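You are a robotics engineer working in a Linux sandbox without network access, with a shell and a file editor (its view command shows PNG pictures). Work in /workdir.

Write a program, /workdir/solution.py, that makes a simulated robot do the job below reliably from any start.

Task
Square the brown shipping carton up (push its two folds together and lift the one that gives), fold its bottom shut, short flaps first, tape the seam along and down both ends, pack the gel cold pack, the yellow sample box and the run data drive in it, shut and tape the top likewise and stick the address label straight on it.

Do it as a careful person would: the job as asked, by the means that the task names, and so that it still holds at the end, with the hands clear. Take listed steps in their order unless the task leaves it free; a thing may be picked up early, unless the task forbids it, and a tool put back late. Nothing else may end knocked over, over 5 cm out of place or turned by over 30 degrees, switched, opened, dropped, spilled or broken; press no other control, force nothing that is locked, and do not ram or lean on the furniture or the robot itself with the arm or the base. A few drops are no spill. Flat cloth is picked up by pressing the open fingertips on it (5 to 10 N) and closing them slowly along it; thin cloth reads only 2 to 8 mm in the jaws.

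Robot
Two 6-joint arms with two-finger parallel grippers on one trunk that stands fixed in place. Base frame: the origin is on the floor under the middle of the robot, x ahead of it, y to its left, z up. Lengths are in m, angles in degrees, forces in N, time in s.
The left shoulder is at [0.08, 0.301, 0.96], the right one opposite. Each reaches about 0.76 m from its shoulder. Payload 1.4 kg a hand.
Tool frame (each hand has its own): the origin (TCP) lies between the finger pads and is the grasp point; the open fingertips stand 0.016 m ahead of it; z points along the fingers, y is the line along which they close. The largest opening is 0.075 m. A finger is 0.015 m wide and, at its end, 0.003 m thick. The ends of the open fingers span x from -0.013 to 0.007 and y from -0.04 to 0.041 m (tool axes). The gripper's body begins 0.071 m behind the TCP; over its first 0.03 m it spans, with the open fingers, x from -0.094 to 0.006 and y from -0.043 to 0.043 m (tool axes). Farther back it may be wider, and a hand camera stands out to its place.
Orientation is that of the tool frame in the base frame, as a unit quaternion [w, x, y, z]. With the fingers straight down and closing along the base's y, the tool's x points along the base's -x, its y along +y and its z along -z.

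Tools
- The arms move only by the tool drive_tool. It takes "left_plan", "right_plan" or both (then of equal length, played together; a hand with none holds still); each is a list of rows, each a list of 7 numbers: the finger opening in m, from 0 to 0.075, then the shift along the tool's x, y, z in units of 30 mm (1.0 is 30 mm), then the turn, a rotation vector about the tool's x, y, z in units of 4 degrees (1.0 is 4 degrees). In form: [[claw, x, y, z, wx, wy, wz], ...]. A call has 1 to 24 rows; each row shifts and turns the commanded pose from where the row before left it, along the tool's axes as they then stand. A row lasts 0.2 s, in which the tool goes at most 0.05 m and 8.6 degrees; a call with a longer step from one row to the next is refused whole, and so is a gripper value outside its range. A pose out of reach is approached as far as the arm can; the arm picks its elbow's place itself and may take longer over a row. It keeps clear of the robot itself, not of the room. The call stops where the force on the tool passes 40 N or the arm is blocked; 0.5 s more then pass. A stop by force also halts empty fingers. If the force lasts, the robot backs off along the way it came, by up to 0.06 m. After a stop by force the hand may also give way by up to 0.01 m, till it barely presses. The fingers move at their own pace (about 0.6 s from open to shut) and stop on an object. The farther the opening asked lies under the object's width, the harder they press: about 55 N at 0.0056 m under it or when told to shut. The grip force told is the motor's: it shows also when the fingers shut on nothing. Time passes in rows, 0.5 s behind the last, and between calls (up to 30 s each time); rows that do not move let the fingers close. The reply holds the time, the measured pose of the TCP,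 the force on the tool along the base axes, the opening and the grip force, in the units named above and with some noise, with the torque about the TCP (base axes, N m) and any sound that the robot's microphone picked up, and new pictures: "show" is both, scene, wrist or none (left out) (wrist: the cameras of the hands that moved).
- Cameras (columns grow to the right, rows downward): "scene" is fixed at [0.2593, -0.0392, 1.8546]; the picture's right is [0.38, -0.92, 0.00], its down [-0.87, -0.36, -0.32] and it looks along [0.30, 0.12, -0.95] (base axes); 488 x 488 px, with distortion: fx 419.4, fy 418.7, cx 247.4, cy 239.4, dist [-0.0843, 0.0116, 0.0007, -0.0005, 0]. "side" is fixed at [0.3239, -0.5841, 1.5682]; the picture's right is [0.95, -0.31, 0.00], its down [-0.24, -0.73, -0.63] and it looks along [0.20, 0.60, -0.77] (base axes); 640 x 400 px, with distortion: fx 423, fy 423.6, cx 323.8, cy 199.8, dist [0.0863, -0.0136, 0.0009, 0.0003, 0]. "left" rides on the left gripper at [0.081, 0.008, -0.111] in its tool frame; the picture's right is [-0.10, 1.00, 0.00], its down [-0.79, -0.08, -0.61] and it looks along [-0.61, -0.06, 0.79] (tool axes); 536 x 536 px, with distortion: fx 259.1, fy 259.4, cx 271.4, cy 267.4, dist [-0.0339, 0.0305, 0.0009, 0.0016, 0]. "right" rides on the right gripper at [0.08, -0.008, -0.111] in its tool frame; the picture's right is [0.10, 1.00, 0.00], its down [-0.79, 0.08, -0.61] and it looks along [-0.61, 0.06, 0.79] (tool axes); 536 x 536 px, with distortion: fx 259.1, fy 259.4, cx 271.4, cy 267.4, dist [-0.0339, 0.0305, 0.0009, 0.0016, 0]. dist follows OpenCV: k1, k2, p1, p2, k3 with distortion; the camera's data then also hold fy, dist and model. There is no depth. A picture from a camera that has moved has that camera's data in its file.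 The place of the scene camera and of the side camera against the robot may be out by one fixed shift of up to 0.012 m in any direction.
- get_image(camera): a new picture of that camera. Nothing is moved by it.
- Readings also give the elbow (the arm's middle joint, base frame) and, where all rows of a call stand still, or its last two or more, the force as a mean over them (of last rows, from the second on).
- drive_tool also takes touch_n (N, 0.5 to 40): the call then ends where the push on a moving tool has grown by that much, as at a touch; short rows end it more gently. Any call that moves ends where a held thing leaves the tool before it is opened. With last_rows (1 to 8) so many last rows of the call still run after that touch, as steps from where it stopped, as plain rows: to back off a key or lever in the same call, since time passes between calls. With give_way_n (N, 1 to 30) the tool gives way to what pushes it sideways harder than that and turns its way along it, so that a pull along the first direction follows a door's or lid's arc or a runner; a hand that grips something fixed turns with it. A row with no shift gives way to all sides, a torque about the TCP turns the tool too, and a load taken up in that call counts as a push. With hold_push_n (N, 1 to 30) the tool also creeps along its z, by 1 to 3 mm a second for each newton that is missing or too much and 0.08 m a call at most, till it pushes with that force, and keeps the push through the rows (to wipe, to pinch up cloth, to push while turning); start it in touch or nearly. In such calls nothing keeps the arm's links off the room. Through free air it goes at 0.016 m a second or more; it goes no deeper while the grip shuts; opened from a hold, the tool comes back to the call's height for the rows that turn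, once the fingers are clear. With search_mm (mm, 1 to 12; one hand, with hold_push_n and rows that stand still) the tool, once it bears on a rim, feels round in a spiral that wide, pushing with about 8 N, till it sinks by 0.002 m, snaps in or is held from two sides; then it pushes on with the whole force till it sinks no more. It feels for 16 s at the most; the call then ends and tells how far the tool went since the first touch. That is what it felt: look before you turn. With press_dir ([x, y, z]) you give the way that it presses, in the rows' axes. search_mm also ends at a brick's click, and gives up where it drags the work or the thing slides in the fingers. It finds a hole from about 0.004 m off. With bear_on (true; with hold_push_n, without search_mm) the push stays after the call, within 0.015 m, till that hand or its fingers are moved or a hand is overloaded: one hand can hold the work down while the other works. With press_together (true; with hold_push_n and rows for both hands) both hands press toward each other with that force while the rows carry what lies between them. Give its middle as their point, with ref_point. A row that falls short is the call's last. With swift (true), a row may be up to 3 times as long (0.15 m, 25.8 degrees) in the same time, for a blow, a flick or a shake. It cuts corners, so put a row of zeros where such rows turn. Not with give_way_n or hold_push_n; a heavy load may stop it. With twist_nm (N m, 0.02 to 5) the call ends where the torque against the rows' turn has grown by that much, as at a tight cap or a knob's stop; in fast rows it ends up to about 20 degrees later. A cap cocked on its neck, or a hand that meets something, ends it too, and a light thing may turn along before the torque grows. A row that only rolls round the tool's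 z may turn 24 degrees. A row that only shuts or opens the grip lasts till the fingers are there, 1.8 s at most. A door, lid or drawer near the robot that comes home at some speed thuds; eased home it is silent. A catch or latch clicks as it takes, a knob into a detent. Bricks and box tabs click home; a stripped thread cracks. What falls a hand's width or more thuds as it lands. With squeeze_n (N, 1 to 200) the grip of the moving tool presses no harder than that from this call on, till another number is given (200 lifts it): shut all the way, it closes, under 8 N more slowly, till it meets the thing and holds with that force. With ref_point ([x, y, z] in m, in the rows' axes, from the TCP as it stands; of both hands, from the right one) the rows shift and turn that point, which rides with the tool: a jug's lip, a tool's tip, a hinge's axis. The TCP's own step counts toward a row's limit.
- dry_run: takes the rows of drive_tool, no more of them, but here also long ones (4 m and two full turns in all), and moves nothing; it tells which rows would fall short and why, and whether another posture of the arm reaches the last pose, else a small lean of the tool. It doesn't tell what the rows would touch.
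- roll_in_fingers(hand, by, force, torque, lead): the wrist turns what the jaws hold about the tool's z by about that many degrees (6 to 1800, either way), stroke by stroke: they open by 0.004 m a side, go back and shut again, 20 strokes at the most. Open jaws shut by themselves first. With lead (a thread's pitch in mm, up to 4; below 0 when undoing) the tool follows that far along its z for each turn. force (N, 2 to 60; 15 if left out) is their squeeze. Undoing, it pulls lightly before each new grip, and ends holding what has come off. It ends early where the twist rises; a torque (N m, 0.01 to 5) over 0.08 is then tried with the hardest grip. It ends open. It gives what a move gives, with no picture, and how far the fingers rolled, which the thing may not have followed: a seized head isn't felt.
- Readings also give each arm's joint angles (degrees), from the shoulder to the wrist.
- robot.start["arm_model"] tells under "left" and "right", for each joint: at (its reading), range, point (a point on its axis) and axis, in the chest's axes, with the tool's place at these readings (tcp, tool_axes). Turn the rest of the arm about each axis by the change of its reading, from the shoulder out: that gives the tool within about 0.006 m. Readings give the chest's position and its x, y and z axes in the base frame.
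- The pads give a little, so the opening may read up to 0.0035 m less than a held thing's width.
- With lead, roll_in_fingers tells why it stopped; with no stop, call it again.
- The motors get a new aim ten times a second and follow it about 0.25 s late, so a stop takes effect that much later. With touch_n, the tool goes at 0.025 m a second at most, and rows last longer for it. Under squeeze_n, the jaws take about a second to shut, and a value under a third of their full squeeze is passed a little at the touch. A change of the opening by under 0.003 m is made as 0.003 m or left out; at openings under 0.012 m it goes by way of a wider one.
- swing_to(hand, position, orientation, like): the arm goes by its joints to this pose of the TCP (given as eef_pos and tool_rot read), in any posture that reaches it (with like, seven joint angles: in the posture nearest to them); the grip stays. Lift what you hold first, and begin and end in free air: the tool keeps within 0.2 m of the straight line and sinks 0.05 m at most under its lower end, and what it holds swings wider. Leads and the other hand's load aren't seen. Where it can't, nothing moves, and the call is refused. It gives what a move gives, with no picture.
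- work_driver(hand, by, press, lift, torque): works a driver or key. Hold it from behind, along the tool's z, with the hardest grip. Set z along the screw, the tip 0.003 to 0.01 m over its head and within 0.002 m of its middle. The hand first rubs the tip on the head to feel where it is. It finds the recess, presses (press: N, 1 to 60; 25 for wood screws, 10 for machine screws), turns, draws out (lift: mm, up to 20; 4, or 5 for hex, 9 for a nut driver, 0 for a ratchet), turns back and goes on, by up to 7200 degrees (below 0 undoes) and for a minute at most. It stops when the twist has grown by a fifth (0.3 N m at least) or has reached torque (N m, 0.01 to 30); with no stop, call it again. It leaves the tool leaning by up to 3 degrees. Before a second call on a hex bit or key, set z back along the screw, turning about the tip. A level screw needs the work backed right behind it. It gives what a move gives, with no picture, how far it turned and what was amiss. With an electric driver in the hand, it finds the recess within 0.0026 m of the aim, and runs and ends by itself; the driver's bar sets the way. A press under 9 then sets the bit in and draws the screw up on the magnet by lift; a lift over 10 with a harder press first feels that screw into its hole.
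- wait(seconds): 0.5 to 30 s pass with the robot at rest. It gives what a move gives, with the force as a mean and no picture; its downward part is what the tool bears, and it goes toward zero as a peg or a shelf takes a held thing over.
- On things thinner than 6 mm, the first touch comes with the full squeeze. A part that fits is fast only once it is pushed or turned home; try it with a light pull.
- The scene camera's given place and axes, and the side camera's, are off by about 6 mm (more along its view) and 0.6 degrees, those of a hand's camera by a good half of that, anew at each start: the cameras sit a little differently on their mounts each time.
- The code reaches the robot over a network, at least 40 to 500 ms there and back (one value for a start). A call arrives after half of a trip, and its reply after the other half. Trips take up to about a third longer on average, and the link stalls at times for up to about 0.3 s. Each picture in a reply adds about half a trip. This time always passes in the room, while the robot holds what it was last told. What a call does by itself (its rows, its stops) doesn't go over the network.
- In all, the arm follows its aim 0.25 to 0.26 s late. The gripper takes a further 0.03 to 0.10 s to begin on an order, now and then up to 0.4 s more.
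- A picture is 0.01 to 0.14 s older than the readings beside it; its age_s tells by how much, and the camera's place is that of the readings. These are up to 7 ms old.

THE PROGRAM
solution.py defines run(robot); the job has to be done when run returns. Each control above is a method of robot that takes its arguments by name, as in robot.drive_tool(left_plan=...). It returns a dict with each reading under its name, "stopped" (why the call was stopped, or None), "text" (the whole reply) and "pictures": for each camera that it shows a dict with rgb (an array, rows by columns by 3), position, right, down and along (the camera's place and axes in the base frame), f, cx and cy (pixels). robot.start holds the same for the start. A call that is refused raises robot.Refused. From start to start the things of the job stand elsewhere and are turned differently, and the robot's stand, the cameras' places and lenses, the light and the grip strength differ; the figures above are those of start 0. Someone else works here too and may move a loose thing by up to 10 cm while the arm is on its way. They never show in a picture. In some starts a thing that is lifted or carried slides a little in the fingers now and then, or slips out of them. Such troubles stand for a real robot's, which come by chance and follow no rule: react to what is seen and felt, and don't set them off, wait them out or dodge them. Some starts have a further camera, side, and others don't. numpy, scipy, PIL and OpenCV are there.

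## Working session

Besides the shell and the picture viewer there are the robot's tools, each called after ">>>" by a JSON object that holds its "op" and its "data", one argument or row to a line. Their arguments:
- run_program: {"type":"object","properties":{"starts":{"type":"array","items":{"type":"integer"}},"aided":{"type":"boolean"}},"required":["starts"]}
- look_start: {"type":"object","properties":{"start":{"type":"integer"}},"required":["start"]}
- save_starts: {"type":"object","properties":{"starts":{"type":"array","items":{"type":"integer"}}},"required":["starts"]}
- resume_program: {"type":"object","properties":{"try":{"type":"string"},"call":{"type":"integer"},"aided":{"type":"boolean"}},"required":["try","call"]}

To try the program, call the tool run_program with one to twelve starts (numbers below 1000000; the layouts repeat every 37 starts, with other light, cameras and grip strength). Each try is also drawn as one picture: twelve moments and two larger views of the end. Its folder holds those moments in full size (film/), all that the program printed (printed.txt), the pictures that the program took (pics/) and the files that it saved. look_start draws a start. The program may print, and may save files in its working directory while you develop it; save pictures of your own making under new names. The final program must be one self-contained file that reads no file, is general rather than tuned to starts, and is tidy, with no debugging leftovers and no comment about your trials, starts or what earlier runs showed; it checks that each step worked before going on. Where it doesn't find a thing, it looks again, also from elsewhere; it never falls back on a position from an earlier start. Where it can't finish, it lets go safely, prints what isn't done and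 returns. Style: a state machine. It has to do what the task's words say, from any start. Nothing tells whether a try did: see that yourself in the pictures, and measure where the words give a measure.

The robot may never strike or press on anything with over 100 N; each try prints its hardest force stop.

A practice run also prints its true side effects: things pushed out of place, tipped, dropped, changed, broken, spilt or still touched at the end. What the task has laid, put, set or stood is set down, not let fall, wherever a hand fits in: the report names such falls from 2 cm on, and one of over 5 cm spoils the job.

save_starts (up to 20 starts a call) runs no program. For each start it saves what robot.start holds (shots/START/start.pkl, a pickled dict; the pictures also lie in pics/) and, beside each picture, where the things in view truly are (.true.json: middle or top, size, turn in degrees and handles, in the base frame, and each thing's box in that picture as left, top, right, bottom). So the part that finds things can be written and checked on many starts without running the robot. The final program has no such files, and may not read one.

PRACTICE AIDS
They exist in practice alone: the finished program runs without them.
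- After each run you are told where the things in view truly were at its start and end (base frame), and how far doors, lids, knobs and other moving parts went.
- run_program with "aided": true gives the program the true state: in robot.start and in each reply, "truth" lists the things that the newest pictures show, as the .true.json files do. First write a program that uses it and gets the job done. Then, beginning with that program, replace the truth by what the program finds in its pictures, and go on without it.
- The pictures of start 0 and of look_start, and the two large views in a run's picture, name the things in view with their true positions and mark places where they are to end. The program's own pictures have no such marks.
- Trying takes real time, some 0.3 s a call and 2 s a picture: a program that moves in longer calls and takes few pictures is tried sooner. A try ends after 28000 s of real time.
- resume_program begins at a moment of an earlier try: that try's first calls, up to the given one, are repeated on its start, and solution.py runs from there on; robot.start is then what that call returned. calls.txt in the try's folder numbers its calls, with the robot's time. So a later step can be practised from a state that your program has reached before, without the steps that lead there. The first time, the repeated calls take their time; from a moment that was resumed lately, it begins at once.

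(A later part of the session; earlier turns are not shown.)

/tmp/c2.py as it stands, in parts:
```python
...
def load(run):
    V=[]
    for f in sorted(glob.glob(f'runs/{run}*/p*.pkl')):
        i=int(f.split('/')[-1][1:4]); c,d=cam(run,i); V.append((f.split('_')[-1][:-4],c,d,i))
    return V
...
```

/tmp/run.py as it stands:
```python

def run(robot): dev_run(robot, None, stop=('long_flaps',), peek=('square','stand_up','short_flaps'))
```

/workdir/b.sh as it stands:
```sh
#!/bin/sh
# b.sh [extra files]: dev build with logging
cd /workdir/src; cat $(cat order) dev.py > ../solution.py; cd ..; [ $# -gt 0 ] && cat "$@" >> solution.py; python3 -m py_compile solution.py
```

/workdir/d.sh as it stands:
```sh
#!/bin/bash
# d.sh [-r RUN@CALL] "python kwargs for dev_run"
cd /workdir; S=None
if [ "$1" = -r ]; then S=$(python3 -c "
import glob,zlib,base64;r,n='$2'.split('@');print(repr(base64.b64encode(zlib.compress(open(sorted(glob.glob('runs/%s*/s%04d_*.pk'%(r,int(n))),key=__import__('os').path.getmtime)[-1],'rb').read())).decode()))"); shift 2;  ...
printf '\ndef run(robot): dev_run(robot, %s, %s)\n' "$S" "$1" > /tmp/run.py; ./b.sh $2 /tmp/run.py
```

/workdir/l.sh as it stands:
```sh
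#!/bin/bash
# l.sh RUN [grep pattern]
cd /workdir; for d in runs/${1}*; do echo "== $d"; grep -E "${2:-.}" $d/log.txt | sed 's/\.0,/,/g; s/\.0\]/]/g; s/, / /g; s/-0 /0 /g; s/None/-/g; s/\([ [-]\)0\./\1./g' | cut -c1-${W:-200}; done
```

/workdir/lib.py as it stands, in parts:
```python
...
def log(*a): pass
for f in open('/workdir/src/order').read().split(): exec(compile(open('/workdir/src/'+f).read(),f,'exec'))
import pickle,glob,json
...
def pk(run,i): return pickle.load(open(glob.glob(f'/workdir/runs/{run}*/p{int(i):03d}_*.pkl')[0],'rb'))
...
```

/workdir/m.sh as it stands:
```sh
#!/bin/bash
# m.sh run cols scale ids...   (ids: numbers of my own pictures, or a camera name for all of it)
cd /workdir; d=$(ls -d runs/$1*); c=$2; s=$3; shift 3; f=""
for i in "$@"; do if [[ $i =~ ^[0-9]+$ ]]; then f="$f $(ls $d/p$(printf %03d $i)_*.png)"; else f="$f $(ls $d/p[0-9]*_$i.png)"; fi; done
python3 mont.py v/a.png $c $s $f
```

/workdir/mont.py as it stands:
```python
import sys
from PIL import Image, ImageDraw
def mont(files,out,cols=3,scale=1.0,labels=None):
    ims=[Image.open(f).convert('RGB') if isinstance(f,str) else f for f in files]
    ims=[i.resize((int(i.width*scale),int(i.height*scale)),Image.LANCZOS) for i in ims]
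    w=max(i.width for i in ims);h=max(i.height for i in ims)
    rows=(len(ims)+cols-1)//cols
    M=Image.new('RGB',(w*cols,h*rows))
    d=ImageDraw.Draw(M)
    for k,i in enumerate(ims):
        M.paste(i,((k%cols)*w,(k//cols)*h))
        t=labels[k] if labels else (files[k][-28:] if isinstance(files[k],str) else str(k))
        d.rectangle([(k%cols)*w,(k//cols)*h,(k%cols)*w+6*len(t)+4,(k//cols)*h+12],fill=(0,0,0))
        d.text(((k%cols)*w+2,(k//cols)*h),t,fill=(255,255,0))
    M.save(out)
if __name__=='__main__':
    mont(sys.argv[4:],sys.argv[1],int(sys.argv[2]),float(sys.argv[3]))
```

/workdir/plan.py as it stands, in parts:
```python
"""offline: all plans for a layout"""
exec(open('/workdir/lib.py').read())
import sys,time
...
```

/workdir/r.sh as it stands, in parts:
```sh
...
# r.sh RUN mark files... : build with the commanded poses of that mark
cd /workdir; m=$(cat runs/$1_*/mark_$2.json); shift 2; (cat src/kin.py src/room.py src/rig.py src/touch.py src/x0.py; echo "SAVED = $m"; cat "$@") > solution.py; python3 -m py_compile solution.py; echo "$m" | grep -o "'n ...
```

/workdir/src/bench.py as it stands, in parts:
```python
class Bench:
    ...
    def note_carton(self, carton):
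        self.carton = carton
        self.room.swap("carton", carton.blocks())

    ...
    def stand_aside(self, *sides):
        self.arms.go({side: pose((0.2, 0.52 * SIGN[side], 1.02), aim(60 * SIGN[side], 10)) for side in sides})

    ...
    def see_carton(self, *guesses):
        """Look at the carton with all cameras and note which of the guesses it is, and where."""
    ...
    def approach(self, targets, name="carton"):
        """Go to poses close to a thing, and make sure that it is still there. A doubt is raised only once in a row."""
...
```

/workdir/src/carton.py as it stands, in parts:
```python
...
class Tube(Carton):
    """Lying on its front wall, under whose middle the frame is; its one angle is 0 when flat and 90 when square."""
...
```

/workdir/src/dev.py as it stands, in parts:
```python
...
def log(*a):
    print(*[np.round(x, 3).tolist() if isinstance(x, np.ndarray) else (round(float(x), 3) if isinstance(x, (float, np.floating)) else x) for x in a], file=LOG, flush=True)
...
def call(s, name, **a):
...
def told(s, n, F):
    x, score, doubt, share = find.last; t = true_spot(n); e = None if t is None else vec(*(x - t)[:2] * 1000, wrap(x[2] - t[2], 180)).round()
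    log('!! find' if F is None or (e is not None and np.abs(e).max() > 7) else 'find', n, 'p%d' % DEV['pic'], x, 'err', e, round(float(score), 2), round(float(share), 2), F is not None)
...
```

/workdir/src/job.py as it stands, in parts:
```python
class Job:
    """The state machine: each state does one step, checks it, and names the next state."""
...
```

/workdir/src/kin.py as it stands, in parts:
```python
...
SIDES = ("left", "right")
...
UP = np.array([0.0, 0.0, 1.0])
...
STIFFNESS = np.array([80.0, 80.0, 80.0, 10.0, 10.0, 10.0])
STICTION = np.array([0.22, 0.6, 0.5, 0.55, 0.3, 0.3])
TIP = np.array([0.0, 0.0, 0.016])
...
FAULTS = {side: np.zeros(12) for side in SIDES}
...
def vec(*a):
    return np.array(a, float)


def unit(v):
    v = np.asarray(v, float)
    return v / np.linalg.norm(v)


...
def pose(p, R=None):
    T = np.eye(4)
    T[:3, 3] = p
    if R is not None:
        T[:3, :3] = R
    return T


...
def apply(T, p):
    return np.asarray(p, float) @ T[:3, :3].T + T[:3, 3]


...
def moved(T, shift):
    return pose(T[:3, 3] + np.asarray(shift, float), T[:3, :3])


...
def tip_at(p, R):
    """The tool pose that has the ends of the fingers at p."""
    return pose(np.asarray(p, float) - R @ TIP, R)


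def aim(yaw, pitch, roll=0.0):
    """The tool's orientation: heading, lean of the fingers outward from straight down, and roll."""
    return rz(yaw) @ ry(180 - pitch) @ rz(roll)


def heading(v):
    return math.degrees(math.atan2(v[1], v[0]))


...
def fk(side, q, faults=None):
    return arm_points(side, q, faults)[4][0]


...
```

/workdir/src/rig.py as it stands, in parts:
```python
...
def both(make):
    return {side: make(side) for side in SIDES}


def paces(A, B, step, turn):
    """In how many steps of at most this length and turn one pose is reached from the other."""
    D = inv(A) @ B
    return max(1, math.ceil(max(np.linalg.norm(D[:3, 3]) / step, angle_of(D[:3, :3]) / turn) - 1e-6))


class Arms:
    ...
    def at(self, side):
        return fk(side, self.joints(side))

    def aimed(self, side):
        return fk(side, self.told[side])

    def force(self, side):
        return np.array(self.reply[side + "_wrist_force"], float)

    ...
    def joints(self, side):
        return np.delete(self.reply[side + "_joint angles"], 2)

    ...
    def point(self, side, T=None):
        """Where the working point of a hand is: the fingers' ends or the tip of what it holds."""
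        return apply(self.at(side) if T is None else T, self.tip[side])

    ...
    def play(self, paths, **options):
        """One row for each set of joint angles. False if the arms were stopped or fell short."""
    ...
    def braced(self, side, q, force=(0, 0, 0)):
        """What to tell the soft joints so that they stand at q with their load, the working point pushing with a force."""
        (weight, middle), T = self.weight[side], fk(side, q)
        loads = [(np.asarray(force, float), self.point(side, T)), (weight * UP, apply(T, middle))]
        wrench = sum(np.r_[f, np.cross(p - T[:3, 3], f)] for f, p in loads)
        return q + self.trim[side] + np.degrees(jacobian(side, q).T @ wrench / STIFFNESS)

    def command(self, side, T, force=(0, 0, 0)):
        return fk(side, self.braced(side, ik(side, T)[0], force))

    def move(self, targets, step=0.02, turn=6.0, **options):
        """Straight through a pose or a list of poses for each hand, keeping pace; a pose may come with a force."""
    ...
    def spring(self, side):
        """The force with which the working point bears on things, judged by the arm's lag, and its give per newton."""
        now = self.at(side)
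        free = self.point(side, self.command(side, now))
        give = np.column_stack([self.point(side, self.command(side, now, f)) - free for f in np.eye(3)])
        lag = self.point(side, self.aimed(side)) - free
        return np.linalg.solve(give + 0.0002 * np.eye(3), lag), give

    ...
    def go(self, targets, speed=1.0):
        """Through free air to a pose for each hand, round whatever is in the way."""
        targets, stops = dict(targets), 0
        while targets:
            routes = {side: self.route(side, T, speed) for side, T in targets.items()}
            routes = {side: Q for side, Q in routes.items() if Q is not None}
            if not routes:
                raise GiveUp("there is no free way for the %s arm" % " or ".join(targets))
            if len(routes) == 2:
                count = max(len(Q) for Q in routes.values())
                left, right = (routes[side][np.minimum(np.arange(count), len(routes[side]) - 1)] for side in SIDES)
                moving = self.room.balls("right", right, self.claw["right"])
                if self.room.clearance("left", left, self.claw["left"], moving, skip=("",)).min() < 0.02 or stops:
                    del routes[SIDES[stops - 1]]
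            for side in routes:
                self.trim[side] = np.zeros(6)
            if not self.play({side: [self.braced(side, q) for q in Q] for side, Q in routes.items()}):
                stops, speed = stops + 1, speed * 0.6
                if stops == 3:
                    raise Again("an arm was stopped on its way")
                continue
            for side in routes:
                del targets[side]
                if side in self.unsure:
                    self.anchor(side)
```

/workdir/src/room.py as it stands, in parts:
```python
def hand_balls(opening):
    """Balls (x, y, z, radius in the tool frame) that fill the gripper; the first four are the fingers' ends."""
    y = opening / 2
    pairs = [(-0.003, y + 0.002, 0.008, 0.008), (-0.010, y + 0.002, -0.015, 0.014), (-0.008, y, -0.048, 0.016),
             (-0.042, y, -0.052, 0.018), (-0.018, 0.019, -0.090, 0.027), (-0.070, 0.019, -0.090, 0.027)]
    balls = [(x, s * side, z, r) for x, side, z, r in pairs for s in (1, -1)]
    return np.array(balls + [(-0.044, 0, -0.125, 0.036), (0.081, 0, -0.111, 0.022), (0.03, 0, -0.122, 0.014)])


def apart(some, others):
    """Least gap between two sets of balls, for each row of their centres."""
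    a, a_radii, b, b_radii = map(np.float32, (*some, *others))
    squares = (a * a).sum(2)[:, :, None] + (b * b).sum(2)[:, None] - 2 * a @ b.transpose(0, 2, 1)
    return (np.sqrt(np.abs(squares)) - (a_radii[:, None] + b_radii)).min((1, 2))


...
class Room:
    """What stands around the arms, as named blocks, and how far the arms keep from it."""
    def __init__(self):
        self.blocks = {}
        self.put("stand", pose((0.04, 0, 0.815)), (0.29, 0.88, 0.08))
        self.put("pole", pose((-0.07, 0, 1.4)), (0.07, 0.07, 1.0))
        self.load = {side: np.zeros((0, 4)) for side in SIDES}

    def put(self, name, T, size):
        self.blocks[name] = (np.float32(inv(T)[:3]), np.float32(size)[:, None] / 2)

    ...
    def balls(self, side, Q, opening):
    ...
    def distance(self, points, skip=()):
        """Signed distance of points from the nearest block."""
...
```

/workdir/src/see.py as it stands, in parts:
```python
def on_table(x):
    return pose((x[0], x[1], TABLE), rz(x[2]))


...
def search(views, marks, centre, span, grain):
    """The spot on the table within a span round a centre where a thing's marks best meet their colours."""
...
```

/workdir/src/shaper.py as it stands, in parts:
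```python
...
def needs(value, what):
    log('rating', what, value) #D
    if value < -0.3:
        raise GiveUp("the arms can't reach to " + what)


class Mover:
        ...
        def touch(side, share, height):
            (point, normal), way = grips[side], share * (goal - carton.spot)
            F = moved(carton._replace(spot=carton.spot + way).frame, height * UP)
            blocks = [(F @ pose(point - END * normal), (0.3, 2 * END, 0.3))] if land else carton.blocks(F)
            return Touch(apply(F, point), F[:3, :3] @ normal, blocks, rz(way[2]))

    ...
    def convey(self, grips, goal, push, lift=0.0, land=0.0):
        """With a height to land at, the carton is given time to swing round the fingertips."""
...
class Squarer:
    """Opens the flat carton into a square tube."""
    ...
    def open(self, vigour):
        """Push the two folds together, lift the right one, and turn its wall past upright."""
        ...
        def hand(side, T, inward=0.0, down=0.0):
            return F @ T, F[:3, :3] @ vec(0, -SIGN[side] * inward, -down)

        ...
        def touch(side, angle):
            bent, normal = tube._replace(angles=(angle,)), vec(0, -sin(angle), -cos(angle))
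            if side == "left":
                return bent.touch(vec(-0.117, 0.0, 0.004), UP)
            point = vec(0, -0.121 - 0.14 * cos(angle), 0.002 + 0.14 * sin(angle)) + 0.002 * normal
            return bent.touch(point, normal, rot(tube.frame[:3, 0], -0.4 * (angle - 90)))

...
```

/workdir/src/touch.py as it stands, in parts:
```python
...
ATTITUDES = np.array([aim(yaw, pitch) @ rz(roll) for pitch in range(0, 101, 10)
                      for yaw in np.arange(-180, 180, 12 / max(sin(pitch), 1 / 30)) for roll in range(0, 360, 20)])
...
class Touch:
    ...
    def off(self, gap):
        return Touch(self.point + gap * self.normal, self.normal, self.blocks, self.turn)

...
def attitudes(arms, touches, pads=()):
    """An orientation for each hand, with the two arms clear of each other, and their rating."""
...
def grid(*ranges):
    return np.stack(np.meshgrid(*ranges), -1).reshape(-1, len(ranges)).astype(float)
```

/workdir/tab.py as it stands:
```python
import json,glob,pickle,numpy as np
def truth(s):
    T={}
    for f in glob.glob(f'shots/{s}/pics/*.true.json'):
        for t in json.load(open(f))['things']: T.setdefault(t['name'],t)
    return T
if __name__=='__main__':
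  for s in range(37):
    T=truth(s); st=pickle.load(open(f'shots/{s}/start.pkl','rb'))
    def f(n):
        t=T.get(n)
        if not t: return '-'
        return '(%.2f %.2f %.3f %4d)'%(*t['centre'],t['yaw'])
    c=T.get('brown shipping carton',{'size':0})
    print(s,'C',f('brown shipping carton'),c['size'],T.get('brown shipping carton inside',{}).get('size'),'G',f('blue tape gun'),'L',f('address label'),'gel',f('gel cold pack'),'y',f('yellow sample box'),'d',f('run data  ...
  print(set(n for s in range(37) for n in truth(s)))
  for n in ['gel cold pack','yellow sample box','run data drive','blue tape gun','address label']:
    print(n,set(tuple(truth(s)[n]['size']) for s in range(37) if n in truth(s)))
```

```bash
cd /workdir && export OMP_NUM_THREADS=1 && cat > /tmp/a.py <<'E'
exec(open('/workdir/lib.py').read())
import re
D=pickle.load(open(glob.glob('runs/053*/dry.pkl')[0],'rb'))
room=Room(); room.put('stand',pose((.039,0,.81)),(.278,.88,.07))
free=[];hit=[]
for Q,T,r in D:
    m=re.search(r"row (\d+): ([^;]*);",r); i=int(m[1])-1 if m else 23
    if i==0 or (m and 'body' not in m[2]): continue
    free+=list(T[max(0,i-8):i])
    if m:
        c,rad=room.balls('left',Q[i],.075); g=(room.distance(c[0])-rad)[:-1]; own=apart((c[:,:-10],rad[:-10]),(c[:,-3:],rad[-3:]+.02))[0]
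        if g.min()>.015 and own>0: hit.append(T[i]); print(g.min(),g.argmin(),c[0,g.argmin()],'wrist',c[0,15],c[0,16],own)
hit.append(fk('left',vec(81,23,117,49,150,-19)))
P=grid(np.arange(-.13,.13,.01),np.arange(-.1,.101,.01),np.arange(-.2,.03,.01))
ok=np.min([room.distance(apply(T,P)) for T in free],0)>0
d=np.array([room.distance(apply(T,P[ok])) for T in hit])
print(len(hit)); 
for row in d: print(row.min(),P[ok][row.argmin()])
E
python3 /tmp/a.py
```

```text
0.03400215801596641 7 [0.16  0.046 0.897] wrist [ 0.101 -0.02   0.979] [ 0.104 -0.043  1.049] 0.11985573
0.01655355763435364 7 [0.205 0.189 0.867] wrist [0.211 0.172 0.986] [0.201 0.18  1.059] 0.07782678
0.02100562560558319 10 [0.218 0.167 0.871] wrist [0.276 0.216 0.902] [0.319 0.2   0.961] 0.10889918
0.018088325306773186 1 [0.186 0.157 0.87 ] wrist [0.127 0.029 0.987] [0.134 0.001 1.056] 0.07540767
0.03258160385489464 10 [0.174 0.398 0.905] wrist [0.153 0.445 0.97 ] [0.175 0.479 1.031] 0.016620629
0.03071579632163048 7 [0.169 0.01  0.894] wrist [ 0.126 -0.051  0.988] [ 0.128 -0.066  1.061] 0.15065871
0.02852973970770836 11 [0.144 0.053 0.901] wrist [0.086 0.032 0.956] [0.088 0.012 1.027] 0.09609084
0.0257435801923275 11 [ 0.178 -0.049  0.898] wrist [ 0.154 -0.041  0.977] [ 0.147 -0.016  1.046] 0.22191967
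0.019939246356487274 11 [0.193 0.219 0.89 ] wrist [0.163 0.152 0.928] [0.199 0.1   0.967] 0.032503776
0.01574747931957245 7 [ 0.196 -0.078  0.874] wrist [ 0.196 -0.113  0.989] [ 0.198 -0.119  1.062] 0.17336921
0.02029675129055977 10 [0.203 0.219 0.885] wrist [0.226 0.276 0.94 ] [0.244 0.273 1.012] 0.040730365
0.019501122802495958 6 [0.173 0.24  0.883] wrist [0.247 0.302 0.954] [0.283 0.302 1.019] 0.03440716
0.015528693020343782 7 [0.191 0.079 0.876] wrist [0.166 0.118 0.987] [0.142 0.159 1.044] 0.10912216
14
0.019670155 [-0.07 -0.03 -0.03]
0.012158357 [-0.07 -0.03 -0.03]
0.013057454 [-0.08  0.03 -0.04]
0.015677955 [-0.07 -0.03 -0.03]
0.024623813 [-0.07  0.04 -0.03]
0.016599026 [-0.07 -0.03 -0.03]
0.024073388 [-0.09 -0.03 -0.06]
0.014068676 [-0.08 -0.04 -0.05]
0.029644087 [-0.09 -0.03 -0.06]
0.01698048 [-0.08 -0.04 -0.05]
0.010918291 [-0.08  0.04 -0.05]
0.0010651648 [-0.06  0.02 -0.01]
0.015816178 [-0.07 -0.03 -0.03]
0.03346809 [-0.08 -0.04 -0.05]
```

```bash
cd /workdir && export OMP_NUM_THREADS=1 && cat > /tmp/a.py <<'E'
exec(open('/workdir/lib.py').read())
import re
D=pickle.load(open(glob.glob('runs/053*/dry.pkl')[0],'rb'))
room=Room(); N=['tip']*2+['fin']*2+['fb']*2+['fb2']*2+['body']*2+['body2']*2+['motor','cam','brk']+['wrist','pitch','elbow','fore','fore','fore','up','up','up','sh']
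out={}
room.put('stand',pose((.0,0,.81)),(.33,.88,.1))
for Q,T,r in D:
    m=re.search(r"row (\d+): ([^;]*);",r)
    if not m or 'body' not in m[2]: continue
    i=int(m[1])-1
    if i==0: continue
    c,rad=room.balls('left',Q[i],.075); g=(room.distance(c[0])-rad)[:-1]; k=g.argmin()
    own=apart((c[:,:-10],rad[:-10]),(c[:,-3:],rad[-3:]+.02))[0]
    if own<0.0: out.setdefault('own',[]).append(own); continue
    p=c[0,k]; out.setdefault(N[k]+(' top' if p[0]<.175 else ' front' if p[2]<.86 else ' edge'),[]).append(g[k])
for k,v in sorted(out.items()): print(k,len(v),np.percentile(v,[0,50,100]))
E
python3 /tmp/a.py; python3 -c "
from PIL import Image
Image.open('/workdir/runs/052_start3/p003_scene.png').crop((60,280,488,488)).resize((1284,624),Image.LANCZOS).save('/workdir/v/a.png')"
```

```text
body edge 3 [-0.001 -0.     0.005]
body2 edge 17 [-0.007  0.007  0.018]
body2 front 18 [-0.006  0.008  0.023]
body2 top 3 [-0.003  0.014  0.019]
cam edge 4 [-0.008 -0.005  0.003]
cam front 21 [-0.009 -0.002  0.003]
cam top 17 [-0.022 -0.011 -0.004]
fb edge 3 [0.    0.003 0.004]
fb front 5 [-0.002  0.006  0.012]
fb top 3 [0.004 0.004 0.005]
fb2 edge 8 [0.002 0.012 0.027]
fb2 front 4 [0.005 0.01  0.022]
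fb2 top 5 [0.001 0.013 0.019]
fin edge 1 [-0. -0. -0.]
fin front 8 [-0.004 -0.     0.004]
fin top 7 [-0.013 -0.004  0.011]
motor edge 2 [-0.012 -0.011 -0.01 ]
own 38 [-0.035 -0.02  -0.002]
pitch edge 1 [-0.006 -0.006 -0.006]
pitch top 1 [-0.002 -0.002 -0.002]
tip top 43 [-0.017 -0.005  0.006]
wrist edge 8 [-0.022 -0.014  0.007]
wrist front 1 [-0.014 -0.014 -0.014]
wrist top 1 [-0.01 -0.01 -0.01]
```

```bash
cd /workdir && python3 - <<'E'
import re
def sub(f,a,b):
    s=open(f).read(); assert s.count(a)==1,(f,a,s.count(a)); open(f,'w').write(s.replace(a,b))
sub('src/room.py','pose((0.04, 0, 0.815)), (0.29, 0.88, 0.08)','pose((0.03, 0, 0.82)), (0.28, 0.88, 0.085)')
sub('src/room.py','(-0.042, y, -0.052, 0.018)','(-0.05, y, -0.054, 0.021)')
sub('src/rig.py','''            if not self.play({side: [self.braced(side, q) for q in Q] for side, Q in routes.items()}):
''','''            arrived = self.play({side: [self.braced(side, q) for q in Q] for side, Q in routes.items()})
            if not arrived and any(paces(self.at(side), targets[side], 0.02, 6) > 1 for side in routes):
''')
E
cat > ed.py <<'E'
def sub(f,a,b):
    f='/workdir/src/'+f+'.py'; s=open(f).read(); assert s.count(a)==1,(f,a,s.count(a)); open(f,'w').write(s.replace(a,b))
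E
./d.sh "stop=('long_flaps',), peek=('square','stand_up','short_flaps')"
```

```text
(no output)
```

>>> {"op": "run_program", "data": {
  "starts": [3],
  "aided": true
}}

```text
start 3: the program ran to its end; ended at 130 s after 69 calls; force stops 1, the hardest at 41 N; side effects: parcel right bottom is still touched; picture: runs/054_start3/film.png
truly, at the start (base frame, m): brown shipping carton middle [0.489, 0.168, 0.742], turned -91.0 degrees; gel cold pack middle [0.426, 0.609, 0.757], turned -134.0 degrees; brown shipping carton inside top [0.444, 0.168, 0.828], turned -91.0 degrees; yellow sample box middle [0.485, 0.538, 0.765], turned -137.0 degrees; run data drive middle [0.544, 0.467, 0.754], turned -141.0 degrees; address label middle [0.391, -0.358, 0.821], turned -88.0 degrees; brown shipping carton back bottom flap middle [0.392, -0.001, 0.752], turned to 0.0 degrees (shut 90.0, open 0.0); brown shipping carton right bottom flap middle [0.396, -0.036, 0.745], turned to -0.0 degrees (shut 90.0, open 0.0); brown shipping carton front bottom flap middle [0.395, 0.169, 0.742], turned to 0.0 degrees (shut 90.0, open 0.0); brown shipping carton back wall middle [0.486, -0.002, 0.752], turned to 178.0 degrees (shut 90.0, open 0.0); brown shipping carton left bottom flap middle [0.399, 0.204, 0.749], turned to 0.0 degrees (shut 90.0, open 0.0); blue tape gun middle [0.43, -0.203, 0.774], turned 12.0 degrees; brown shipping carton left wall middle [0.489, 0.203, 0.749], turned to 2.0 degrees (shut 90.0, open 0.0); brown shipping carton back top flap middle [0.58, -0.004, 0.752], turned to 0.0 degrees (shut 90.0, open 0.0); outgoing goods board middle [0.485, 0.538, 0.742], turned -140.0 degrees; brown shipping carton front top flap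 middle [0.583, 0.166, 0.742], turned to 0.0 degrees (shut 90.0, open 0.0)
truly, at the end (base frame, m): brown shipping carton middle [0.33, 0.223, 0.797], turned -116.0 degrees; gel cold pack middle [0.426, 0.609, 0.757], turned -134.0 degrees; brown shipping carton inside top [0.321, 0.242, 0.892], turned -116.0 degrees; yellow sample box middle [0.485, 0.538, 0.765], turned -137.0 degrees; run data drive middle [0.544, 0.467, 0.754], turned -141.0 degrees; address label middle [0.391, -0.358, 0.821], turned -88.0 degrees; brown shipping carton left bottom flap middle [0.272, 0.295, 0.826], turned to 0.1 degrees (shut 90.0, open 0.0); brown shipping carton left wall middle [0.348, 0.255, 0.799], turned to 2.0 degrees (shut 90.0, open 0.0); brown shipping carton front bottom flap middle [0.252, 0.265, 0.825], turned to 0.2 degrees (shut 90.0, open 0.0); brown shipping carton back top flap middle [0.34, 0.029, 0.8], turned to 0.0 degrees (shut 90.0, open 0.0); blue tape gun middle [0.43, -0.203, 0.774], turned 12.0 degrees; brown shipping carton left top flap middle [0.424, 0.214, 0.772], turned to -0.5 degrees (shut 90.0, open 0.0); brown shipping carton front top flap middle [0.41, 0.181, 0.769], turned to 0.9 degrees (shut 90.0, open 0.0); brown shipping carton back wall middle [0.261, 0.071, 0.828], turned to 178.0 degrees (shut 90.0, open 0.0); brown shipping carton back bottom flap middle [0.182, 0.113, 0.857], turned to -1.2 degrees (shut 90.0, open 0.0); packing tool board middle [0.443, -0.281, 0.742], turned -88.0 degrees
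truly, parts that move: brown shipping carton back bottom flap turns from 90 (shut) to 0 (open) degrees: 0 at the start, -1.2 to 0 on the way, -1.2 at the end; brown shipping carton right bottom flap turns from 90 (shut) to 0 (open) degrees: -0 at the start, -0 to -0 on the way, -0 at the end; brown shipping carton front bottom flap turns from 90 (shut) to 0 (open) degrees: 0 at the start, 0 to 0.2 on the way, 0.2 at the end; brown shipping carton back wall turns from 90 (shut) to 0 (open) degrees: 178 at the start, 178 to 178 on the way, 178 at the end; brown shipping carton left bottom flap turns from 90 (shut) to 0 (open) degrees: 0 at the start, 0 to 0.3 on the way, 0.1 at the end; brown shipping carton left wall turns from 90 (shut) to 0 (open) degrees: 2 at the start, 2 to 2 on the way, 2 at the end; brown shipping carton back top flap turns from 90 (shut) to 0 (open) degrees: 0 at the start, 0 to 0 on the way, 0 at the end; brown shipping carton front top flap turns from 90 (shut) to 0 (open) degrees: 0 at the start, 0 to 0.9 on the way, 0.9 at the end
```

```bash
cd /workdir && ./l.sh 054 | head -70
```

```text
== runs/054_start3
STATE survey #0 sim 0 real 0 cpu 0
carton [.487 .16 -.734] [.487 .16 -.895]
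calibration .936 [.489 .168 -.654] [.014 0 -.002 .04 -.741 -.046 .001 .309 .608 2.911 .511 .708] [-.009 -.001 .002 -.197 -.32 -.023 .002 .295 .369 -2.483 .448 1.592]
brink [.248 0 -.75] .233 .075
find leaflet p20 [.688 .216 5.76] err [-2 0 -0] .9 .8 True
find gel cold pack p21 [.425 .609 45.639] err [-1 0 -0] .84 .86 True
find yellow sample box p21 [.486 .537 44.77] err [1 -1 2] .78 .9 True
find run data drive p21 [.546 .47 38.881] err [2 3 -0] .84 .74 True
find tape gun p22 [.343 -.239 12.038] err [1 0 0] .89 .93 True
find address label p22 [.39 -.358 1.928] err [-1 0 -0] .74 .99 True
STATE square #46 sim 96 real 118 cpu 6
flat to [.489 .171 -.806] [.49 .21 0] .857
rating move the carton 1.0
glance carton p26 .822 .851
   conveyed l [-33 83 7] [-12 3 4] r [-20 -177 12] [-10 -4 0] p27 front [.488 .168 0] wall 2
  >>#59 ["left hand out of reach approached as far as the arm can: row 8 (row 8: the arm would meet the robot's body; short by .008 m and 2.0 degrees)"]
  >>#60 ["left hand out of reach approached as far as the arm can: row 1 (row 1: the arm would meet the robot's body; short by .009 m and 1.0 degrees)"]
   landed l [-77 97 1] [0 0 -0] r [-56 -182 8] [0 0 -0] p28 front [.472 .172 3] wall 2
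  >>#62 ['stopped in row 6 (left hand): the force on the tool passed its limit at 41 N (the readings are from after the stop); the commanded pose is now the measured one']
SEE p32 Tube [.49 .215 -2.998] [-0] .02 | in [.321 .242 .892 -26] tilt 19 wall 2 b [0 - 0 -1] t [0 - 1 0]
SEE p32 Tube [.33 .226 -25.906] [9] .59 | in [.321 .242 .892 -26] tilt 19 wall 2 b [0 - 0 -1] t [0 - 1 0]
rating move the carton -.775
!! END  File "solution.py" line 1681 in square
    self.squarer.make_room()
    ~~~~~~~~~~~~~~~~~~~~~~^^
  File "solution.py" line 1363 in make_room
    self.mover.convey(self.DRAG goal 10)
    ~~~~~~~~~~~~~~~~~^^^^^^^^^^^^^^^^^^^^^
  File "solution.py" line 1267 in convey
    needs(value "move the carton")
    ~~~~~^^^^^^^^^^^^^^^^^^^^^^^^^^
  File "solution.py" line 1241 in needs
    raise GiveUp("the arms can't reach to " + what)
<run_path>.GiveUp: the arms can't reach to move the carton
END square #69 real 174
```

```bash
cd /workdir && ./m.sh 054 2 1.2 27 28; grep -n -i "drag" -A14 old/e9.py | head -60; grep -l drag old/*
```

```text
old/rig_v1.py
```

View /workdir/v/a.png

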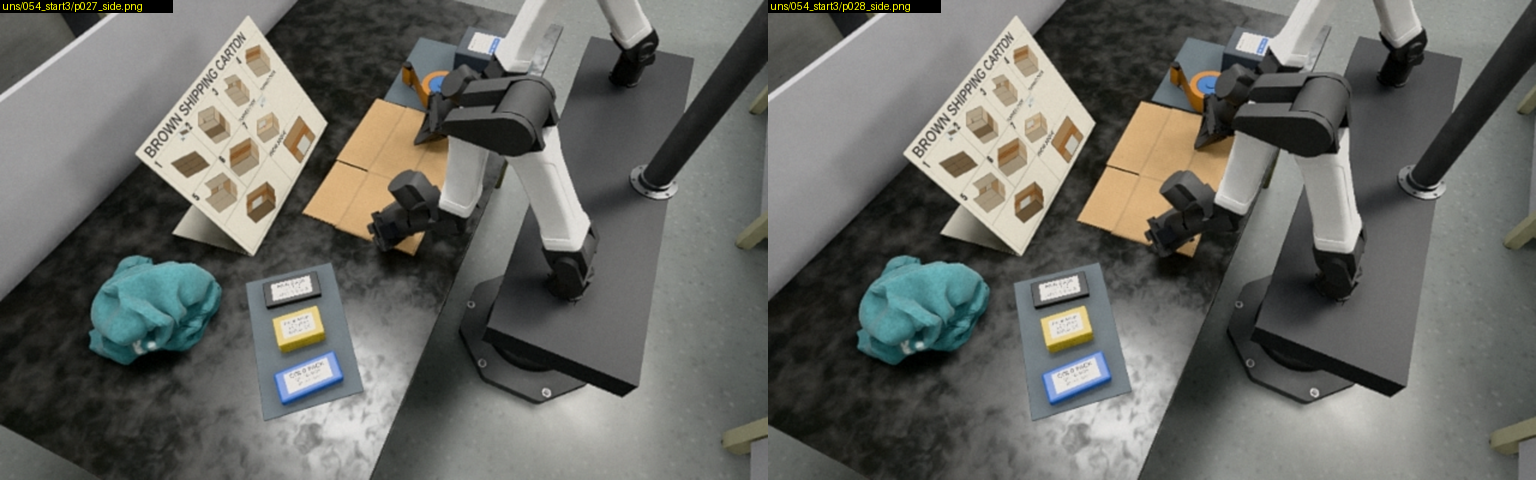

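```bash
cd /workdir && ls runs | head -20 | tr '\n' ' '; for r in 005 006 011 017; do echo "== $r"; grep -n -i -E "shift|slide|drag|pull" runs/$r*/solution.py | tail -5 | cut -c1-200; done; tail -32 runs/011*/solution.py | cut -c1-220 | head -20
```

```text
003_start0 004_start32 005_start30 006_start3 007_start32 008_start3 009_start22 010_start22 011_start22 012_start22 013_start22 014_start22 015_start22 016_start3 017_start3 018_start3 019_start3 020_start3 021_start3 022_start3 == 005
== 006
218:def shifted(F, d): return F @ pose(d)
232:    g.line(left=L(0.13, -0.006), step=0.01); g.stat('drag')
== 011
129:    """Shift (m) and turn (rad) of the tool per radian of each joint."""
243:def shifted(F, d): return F @ pose(d)
== 017
129:    """Shift (m) and turn (rad) of the tool per radian of each joint."""
244:def shifted(F, d): return F @ pose(d)
268:def opening(g, drag=0.04):
282:    g.line(left=[L(0.0, 0.03), L(0.0, 0.011, fz=12), L(drag, 0.011, fz=12, f=-6), L(drag, 0.06)], step=0.012); g.pic('side'); F = g.flat()
    F = g.flat()
    def H(side, y, z, t=0, f=0, fz=0):
        s = SIGN[side]; p = apply(F, [0, y, z])
        return pushing(side, tipat(p, F[:3, :3] @ rx(-s * t) @ ry(180 - 8)), F[:3, :3] @ vec(0, -s * f, -fz), p)
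    def st(tag):
        o = [tag, g.ang(), 'backz', g.T['back wall']['centre'][2]]
        for k in SIDES:
            T = inv(F) @ g.at(k); o += [k[0], (apply(T, [0, 0, 0.016]) * 1000).round(), round(math.degrees(math.asin(-SIGN[k] * T[1, 2]))), np.round(g.r[k + '_wrist_force'])]
        log(*o)
    L = lambda *a, **k: H('left', *a, **k); Rr = lambda *a, **k: H('right', *a, **k)
    g.go(left=L(0.0, 0.10), right=Rr(-0.28, 0.15))
    g.line(left=L(0.0, 0.03)); g.line(left=L(0.0, 0.011, fz=12), step=0.01)
    g.line(left=L(0.075, 0.011, fz=12, f=-6), step=0.01)
    g.line(left=L(0.075, 0.06)); F = g.flat()
    for tl, tr, dl in [(10, -5, 6), (10, 25, 6), (25, 25, 6), (40, 40, 4), (-5, 25, 8)]:
        log('tilts', tl, tr)
        g.line(left=L(0.135, 0.04, tl), right=Rr(-0.305, 0.04, tr))
        g.line(left=L(0.135, 0, tl, fz=3), right=Rr(-0.305, 0, tr, fz=3), step=0.006)
        for f, z in ((9, 0), (18, 0.003), (25, 0.006), (25, 0.014), (25, 0.022)):
            g.line(left=L(0.123, 0, tl, f * 0.9, dl), right=Rr(-0.293, z, tr, f, 2 if z == 0 else -0.5), step=0.01, turn=2); st((f, z))
```

```bash
cd /workdir && export OMP_NUM_THREADS=1 && cat > /tmp/a.py <<'E'
exec(open('/workdir/lib.py').read())
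for i in (26,27,28):
    d=pk('054',i); FAULTS.update(d['faults'])
    for k in SIDES:
        q=np.delete(d['r'][k+'_joint angles'],2); T=fk(k,q); print(i,k,d['r'][k+'_wrist_force'],q,'down in tool',-T[2,:3],apply(T,TIP))
E
python3 /tmp/a.py; grep -h -i -m3 -A2 "flat" runs/017*/log.txt runs/011*/log.txt | cut -c1-200
```

```text
26 left [-0.6, 0.5, 1.8] [ 11.7  22.3 150.6 -44.2 104.3  72.4] down in tool [0.383 0.663 0.644] [0.46  0.227 0.784]
26 right [1.1, 0.1, 2.4] [ 36.4  33.8 126.2 -24.3 110.6  77.9] down in tool [ 0.381 -0.664  0.643] [ 0.46  -0.033  0.785]
27 left [3.3, -3.1, 6.8] [  4.5  32.3 151.  -54.1  97.4  67.6] down in tool [0.361 0.652 0.666] [0.457 0.255 0.747]
27 right [-0.6, -2.3, 10.5] [ 39.9  42.7 118.4 -23.1 114.7  80.3] down in tool [ 0.406 -0.643  0.649] [ 0.466 -0.006  0.752]
28 left [6.7, -3.3, 15.9] [  3.3  24.4 154.  -39.7  98.3  66.1] down in tool [0.356 0.521 0.776] [0.413 0.269 0.741]
28 right [8.9, 5.7, 17.2] [ 41.2  38.5 121.1 -15.  111.9  79.3] down in tool [ 0.4   -0.55   0.733] [ 0.43  -0.01   0.748]
```

```bash
cd /workdir && python3 - <<'E'
from ed import sub
sub('rig','''        """The force with which the working point bears on things, judged by the arm's lag, and its give per newton."""
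        now = self.at(side)
        free = self.point(side, self.command(side, now))
        give = np.column_stack([self.point(side, self.command(side, now, f)) - free for f in np.eye(3)])
        lag = self.point(side, self.aimed(side)) - free
        return np.linalg.solve(give + 0.0002 * np.eye(3), lag), give
''','''        """The force with which the working point bears on things, judged by how far the joints lag."""
        q = self.joints(side)
        free = self.braced(side, q)
        give = np.array([self.braced(side, q, f) - free for f in np.eye(3)]) / STICTION
        return np.linalg.solve(give @ give.T + 0.005 * np.eye(3), give @ ((self.told[side] - free) / STICTION))

    def softness(self, side, way):
        """How far the working point yields along a way for each newton."""
        q = self.joints(side)
        return np.radians(self.braced(side, q, way) - self.braced(side, q)) ** 2 @ STIFFNESS
''')
sub('rig','''            (force, give), way = self.spring(side), unit(ways[side])
            push, soft = np.clip(force @ way, least, most), way @ give @ way
''','''            way = unit(ways[side])
            push, soft = np.clip(self.spring(side) @ way, least, most), self.softness(side, way)
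''')
sub('rig','forces = {side: self.spring(side)[0] for side in targets}','forces = {side: self.spring(side) for side in targets}')
sub('shaper','arms.spring(side)[0]','arms.spring(side)')
sub('dev','a.spring(k)[0]','a.spring(k)')
E
cat > /tmp/x.py <<'E'

def test(s):
    a, b = s.arms, s.bench; b.stand_aside('right')
    def C():
        a.call('get_image', camera='scene'); c = DEV['T']['brown shipping carton']; w = DEV['T']['back wall']; return vec(*c['centre'][:2], heading(np.array(c['centre']) - w['pivot']) - 90)
    x = C(); sg = 1
    for name, op, R, N, ff in (('shut', 0, aim(0, 8), 12, 6), ('open3', .03, aim(0, 8), 12, 6), ('open7', .07, aim(0, 8), 12, 6), ('open7 p30', .07, aim(0, 30), 12, 6), ('open7 light', .07, aim(0, 8), 6, 3), ('shut light', 0, aim(0, 8), 6, 3), ('shut p30', 0, aim(0, 30), 12, 6), ('pad', 0, aim(-10, 47, 90), 10, 5), ('padx-', 0, aim(-10, 50, -60), 10, 5), ('padx+', 0, aim(-10, 50, -115), 10, 5)):
        F = on_table(x); a.claw['left'] = op; P = lambda y, z: F @ tip_at((-0.02, y - 0.03, z), R)
        a.go(dict(left=P(0, .04))); a.move(dict(left=[P(0, .011), (P(0, .011), -N * UP)]), .008); p0 = a.point('left'); f0 = a.spring('left')
        a.move(dict(left=[(P(sg * .04, .011), vec(0, sg * ff, -N))]), .008); f1 = a.spring('left'); f2 = a.force('left'); p1 = a.point('left')
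        a.move(dict(left=[P(sg * .04, .011), P(sg * .04, .05)]), .012); n = C()
        log(name, sg, 'tip', ((p1 - p0) * 1000).round(), 'carton', ((n - x) * (1000, 1000, 1)).round(), f0.round(), f1.round(), f2); x = n; sg = 1 if x[1] < .22 else -1
    return 'done'
Job.test = test
E
./d.sh -r 054@46 "first='test'" /tmp/x.py
```

```text
(no output)
```

>>> {"op": "resume_program", "data": {
  "try": "054_start3",
  "call": 46,
  "aided": true
}}

```text
start 3: the program ran to its end; ended at 212 s after 52 calls; force stops 0; side effects: none; picture: runs/055_start3/film.png
truly, at the start (base frame, m): brown shipping carton middle [0.489, 0.168, 0.742], turned -91.0 degrees; gel cold pack middle [0.426, 0.609, 0.757], turned -134.0 degrees; brown shipping carton inside top [0.444, 0.168, 0.828], turned -91.0 degrees; yellow sample box middle [0.485, 0.538, 0.765], turned -137.0 degrees; run data drive middle [0.544, 0.467, 0.754], turned -141.0 degrees; address label middle [0.391, -0.358, 0.821], turned -88.0 degrees; brown shipping carton back bottom flap middle [0.392, -0.001, 0.752], turned to 0.0 degrees (shut 90.0, open 0.0); brown shipping carton right bottom flap middle [0.396, -0.036, 0.745], turned to -0.0 degrees (shut 90.0, open 0.0); brown shipping carton front bottom flap middle [0.395, 0.169, 0.742], turned to 0.0 degrees (shut 90.0, open 0.0); brown shipping carton back wall middle [0.486, -0.002, 0.752], turned to 178.0 degrees (shut 90.0, open 0.0); brown shipping carton left bottom flap middle [0.399, 0.204, 0.749], turned to 0.0 degrees (shut 90.0, open 0.0); blue tape gun middle [0.43, -0.203, 0.774], turned 12.0 degrees; brown shipping carton left wall middle [0.489, 0.203, 0.749], turned to 2.0 degrees (shut 90.0, open 0.0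); brown shipping carton back top flap middle [0.58, -0.004, 0.752], turned to 0.0 degrees (shut 90.0, open 0.0); outgoing goods board middle [0.485, 0.538, 0.742], turned -140.0 degrees; brown shipping carton front top flap middle [0.583, 0.166, 0.742], turned to 0.0 degrees (shut 90.0, open 0.0)
truly, at the end (base frame, m): brown shipping carton middle [0.498, 0.214, 0.742], turned -91.0 degrees; gel cold pack middle [0.426, 0.609, 0.757], turned -134.0 degrees; brown shipping carton inside top [0.453, 0.215, 0.828], turned -91.0 degrees; yellow sample box middle [0.485, 0.538, 0.765], turned -137.0 degrees; run data drive middle [0.544, 0.467, 0.754], turned -141.0 degrees; address label middle [0.391, -0.358, 0.821], turned -88.0 degrees; brown shipping carton left wall middle [0.499, 0.249, 0.749], turned to 2.0 degrees (shut 90.0, open 0.0); brown shipping carton left bottom flap middle [0.409, 0.251, 0.749], turned to 0.0 degrees (shut 90.0, open 0.0); brown shipping carton front bottom flap middle [0.404, 0.216, 0.742], turned to 0.0 degrees (shut 90.0, open 0.0); brown shipping carton left top flap middle [0.589, 0.248, 0.749], turned to 0.0 degrees (shut 90.0, open 0.0); brown shipping carton front top flap middle [0.592, 0.213, 0.742], turned to 0.0 degrees (shut 90.0, open 0.0); brown shipping carton back wall middle [0.495, 0.044, 0.752], turned to 178.0 degrees (shut 90.0, open 0.0); brown shipping carton back bottom flap middle [0.402, 0.046, 0.752], turned to 0.0 degrees (shut 90.0, open 0.0); brown shipping carton back top flap middle [0.589, 0.043, 0.752], turned to 0.0 degrees (shut 90.0, open 0.0); brown shipping carton right bottom flap middle [0.405, 0.011, 0.745], turned to -0.0 degrees (shut 90.0, open 0.0); carton leaflet middle [0.781, 0.226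, 0.873], turned -84.0 degrees
truly, parts that move: brown shipping carton back bottom flap turns from 90 (shut) to 0 (open) degrees: 0 at the start, 0 to 0 on the way, 0 at the end; brown shipping carton right bottom flap turns from 90 (shut) to 0 (open) degrees: -0 at the start, -0 to -0 on the way, -0 at the end; brown shipping carton front bottom flap turns from 90 (shut) to 0 (open) degrees: 0 at the start, 0 to 0 on the way, 0 at the end; brown shipping carton back wall turns from 90 (shut) to 0 (open) degrees: 178 at the start, 178 to 178 on the way, 178 at the end; brown shipping carton left bottom flap turns from 90 (shut) to 0 (open) degrees: 0 at the start, 0 to 0 on the way, 0 at the end; brown shipping carton left wall turns from 90 (shut) to 0 (open) degrees: 2 at the start, 2 to 2 on the way, 2 at the end; brown shipping carton back top flap turns from 90 (shut) to 0 (open) degrees: 0 at the start, 0 to 0 on the way, 0 at the end; brown shipping carton front top flap turns from 90 (shut) to 0 (open) degrees: 0 at the start, 0 to 0 on the way, 0 at the end
```

```bash
cd /workdir && ./l.sh 055 | head -70
```

```text
== runs/055_start3
STATE test #46 sim 97 real 0 cpu 0
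shut 1 tip [2 43 0] carton [1 34 -0] [0 0 -11] [0 6 -12] [1.9 -5 11]
open3 1 tip [2 40 0] carton [1 30 -0] [0 0 -12] [0 6 -12] [1.5 -6.7 12.4]
open7 -1 tip [2 -49 -0] carton [1 -42 1] [0 0 -12] [0 -5 -12] [-1.6 6 11.2]
open7 p30 1 tip [1 37 -1] carton [3 27 -0] [1 0 -13] [1 7 -13] [-.2 -5.6 12.7]
open7 light 1 tip [2 36 0] carton [2 29 -1] [0 0 -7] [0 4 -6] [3.4 -3.2 5.1]
shut light -1 tip [-1 -40 0] carton [-1 -34 1] [0 0 -6] [0 -3 -6] [-1.6 3.9 5]
shut p30 1 tip [1 39 -1] carton [2 29 -0] [1 0 -14] [1 6 -14] [.7 -6.1 11.7]
pad -1 tip [4 -58 3] carton [0 -3 -0] [0 0 -10] [-2 -2 -8] [.9 2.1 7.7]
padx- -1 tip [2 -43 1] carton [0 -25 1] [1 -1 -11] [-1 -4 -9] [-1.7 4.2 11.2]
padx+ 1 tip [3 52 -2] carton [0 1 0] [-1 0 -9] [-2 3 -8] [.3 -4.4 8.7]
END done #98 real 195
```

```bash
cd /workdir && python3 - <<'E'
from ed import sub
sub('touch','''def attitude(room, side, touches, now, others=None, pads=False):
    """The orientation in which the shut fingers best follow these touches, and its rating.

    The bare ends of the fingers glide on card. With pads, the hand leans so that the corner of a pad bears instead.
    """
    facing = np.array([-t.normal @ t.turn @ ATTITUDES for t in touches])
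    usable = (facing[..., 2] > -0.1).all(0)
    if pads:
        lean = np.degrees(np.arctan2(np.abs(facing[..., 1]), facing[..., 2]))
        usable = ((lean > 42) & (lean < 54) & (np.abs(facing[..., 0]) > 0.2)).all(0)
''','''def anyhow(x, y, z):
    return z > -0.1


def end_on(x, y, z):
    """The soft ends of the fingers bear: they take card along, but creep under a lasting load."""
    return (z > 0.7) & (np.abs(y) < 0.2)


def cornered(x, y, z):
    """A hard corner of a finger bears: it has less friction, but doesn't creep."""
    return (np.abs(y) > 0.9 * z) & (np.abs(y) < 1.38 * z) & (np.abs(x) > 0.2)


def attitude(room, side, touches, now, others=None, manner=anyhow):
    """The orientation in which the shut fingers best follow these touches, and its rating."""
    facing = np.array([-t.normal @ t.turn @ ATTITUDES for t in touches])
    usable = manner(*facing.transpose(2, 0, 1)).all(0)
''')
sub('touch','def attitudes(arms, touches, pads=()):','def attitudes(arms, touches, manner=anyhow):')
sub('touch','others, side in pads)','others, manner)')
sub('taper','guns[1], True)','guns[1], cornered)')
sub('shaper','touch(side, 1, land).off(0.025)]), SIDES)','touch(side, 1, land).off(0.025)]), cornered)')
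sub('shaper','''        ends = both(lambda side: hand(side, 1, land, push))
''','')
sub('shaper','''        else:
            for _ in range(3):
                arms.move({side: (T, f + np.cross(unit(f), np.cross(arms.spring(side), unit(f)))) for side, (T, f) in ends.items()}, 0.008)
''','')
sub('shaper','''    DRAG = {"left": (vec(-0.03, 0.05, 0.009), UP), "right": (vec(-0.03, -0.2, 0.011), UP)}

    def __init__(self, bench, mover):
        self.bench, self.arms, self.mover = bench, bench.arms, mover
''','''    DRAG = {"left": vec(-0.03, 0.05, 0.009), "right": vec(-0.03, -0.17, 0.011)}

    def __init__(self, bench):
        self.bench, self.arms = bench, bench.arms
''')
sub('shaper','''            self.mover.convey(self.DRAG, goal, 10)
            self.bench.note_carton(Tube(goal, (2,)))
            self.bench.see_carton()
''','''            self.drag(Tube(goal, (2,)))

    def drag(self, goal):
        """Slide the flat carton under two fingertips."""
        arms = self.arms
        touches = both(lambda side: [flat.touch(self.DRAG[side], UP) for flat in (self.bench.carton, goal)])
        R, value = attitudes(arms, touches, end_on)
        needs(value, "move the flat carton")

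        def stroke(side):
            start, end = (touch.pose(R[side]) for touch in touches[side])
            way = (end - start)[:3, 3] / (np.linalg.norm(end - start) + 0.003)
            end = moved(end, 0.008 * way)
            return [start, (start, -8 * UP), (start, 4 * way - 8 * UP), (end, 4 * way - 8 * UP), end, moved(end, 0.04 * UP)]

        arms.claw = both(lambda side: 0.0)
        self.bench.approach(both(lambda side: moved(stroke(side)[0], 0.04 * UP)))
        arms.move(both(stroke), 0.009)
        self.bench.note_carton(goal)
        self.bench.see_carton()
''')
sub('job','Squarer(bench, self.mover)','Squarer(bench)')
E
./d.sh -r 054@46 "stop=('long_flaps',), peek=('square','stand_up','short_flaps')"
```

```text
(no output)
```

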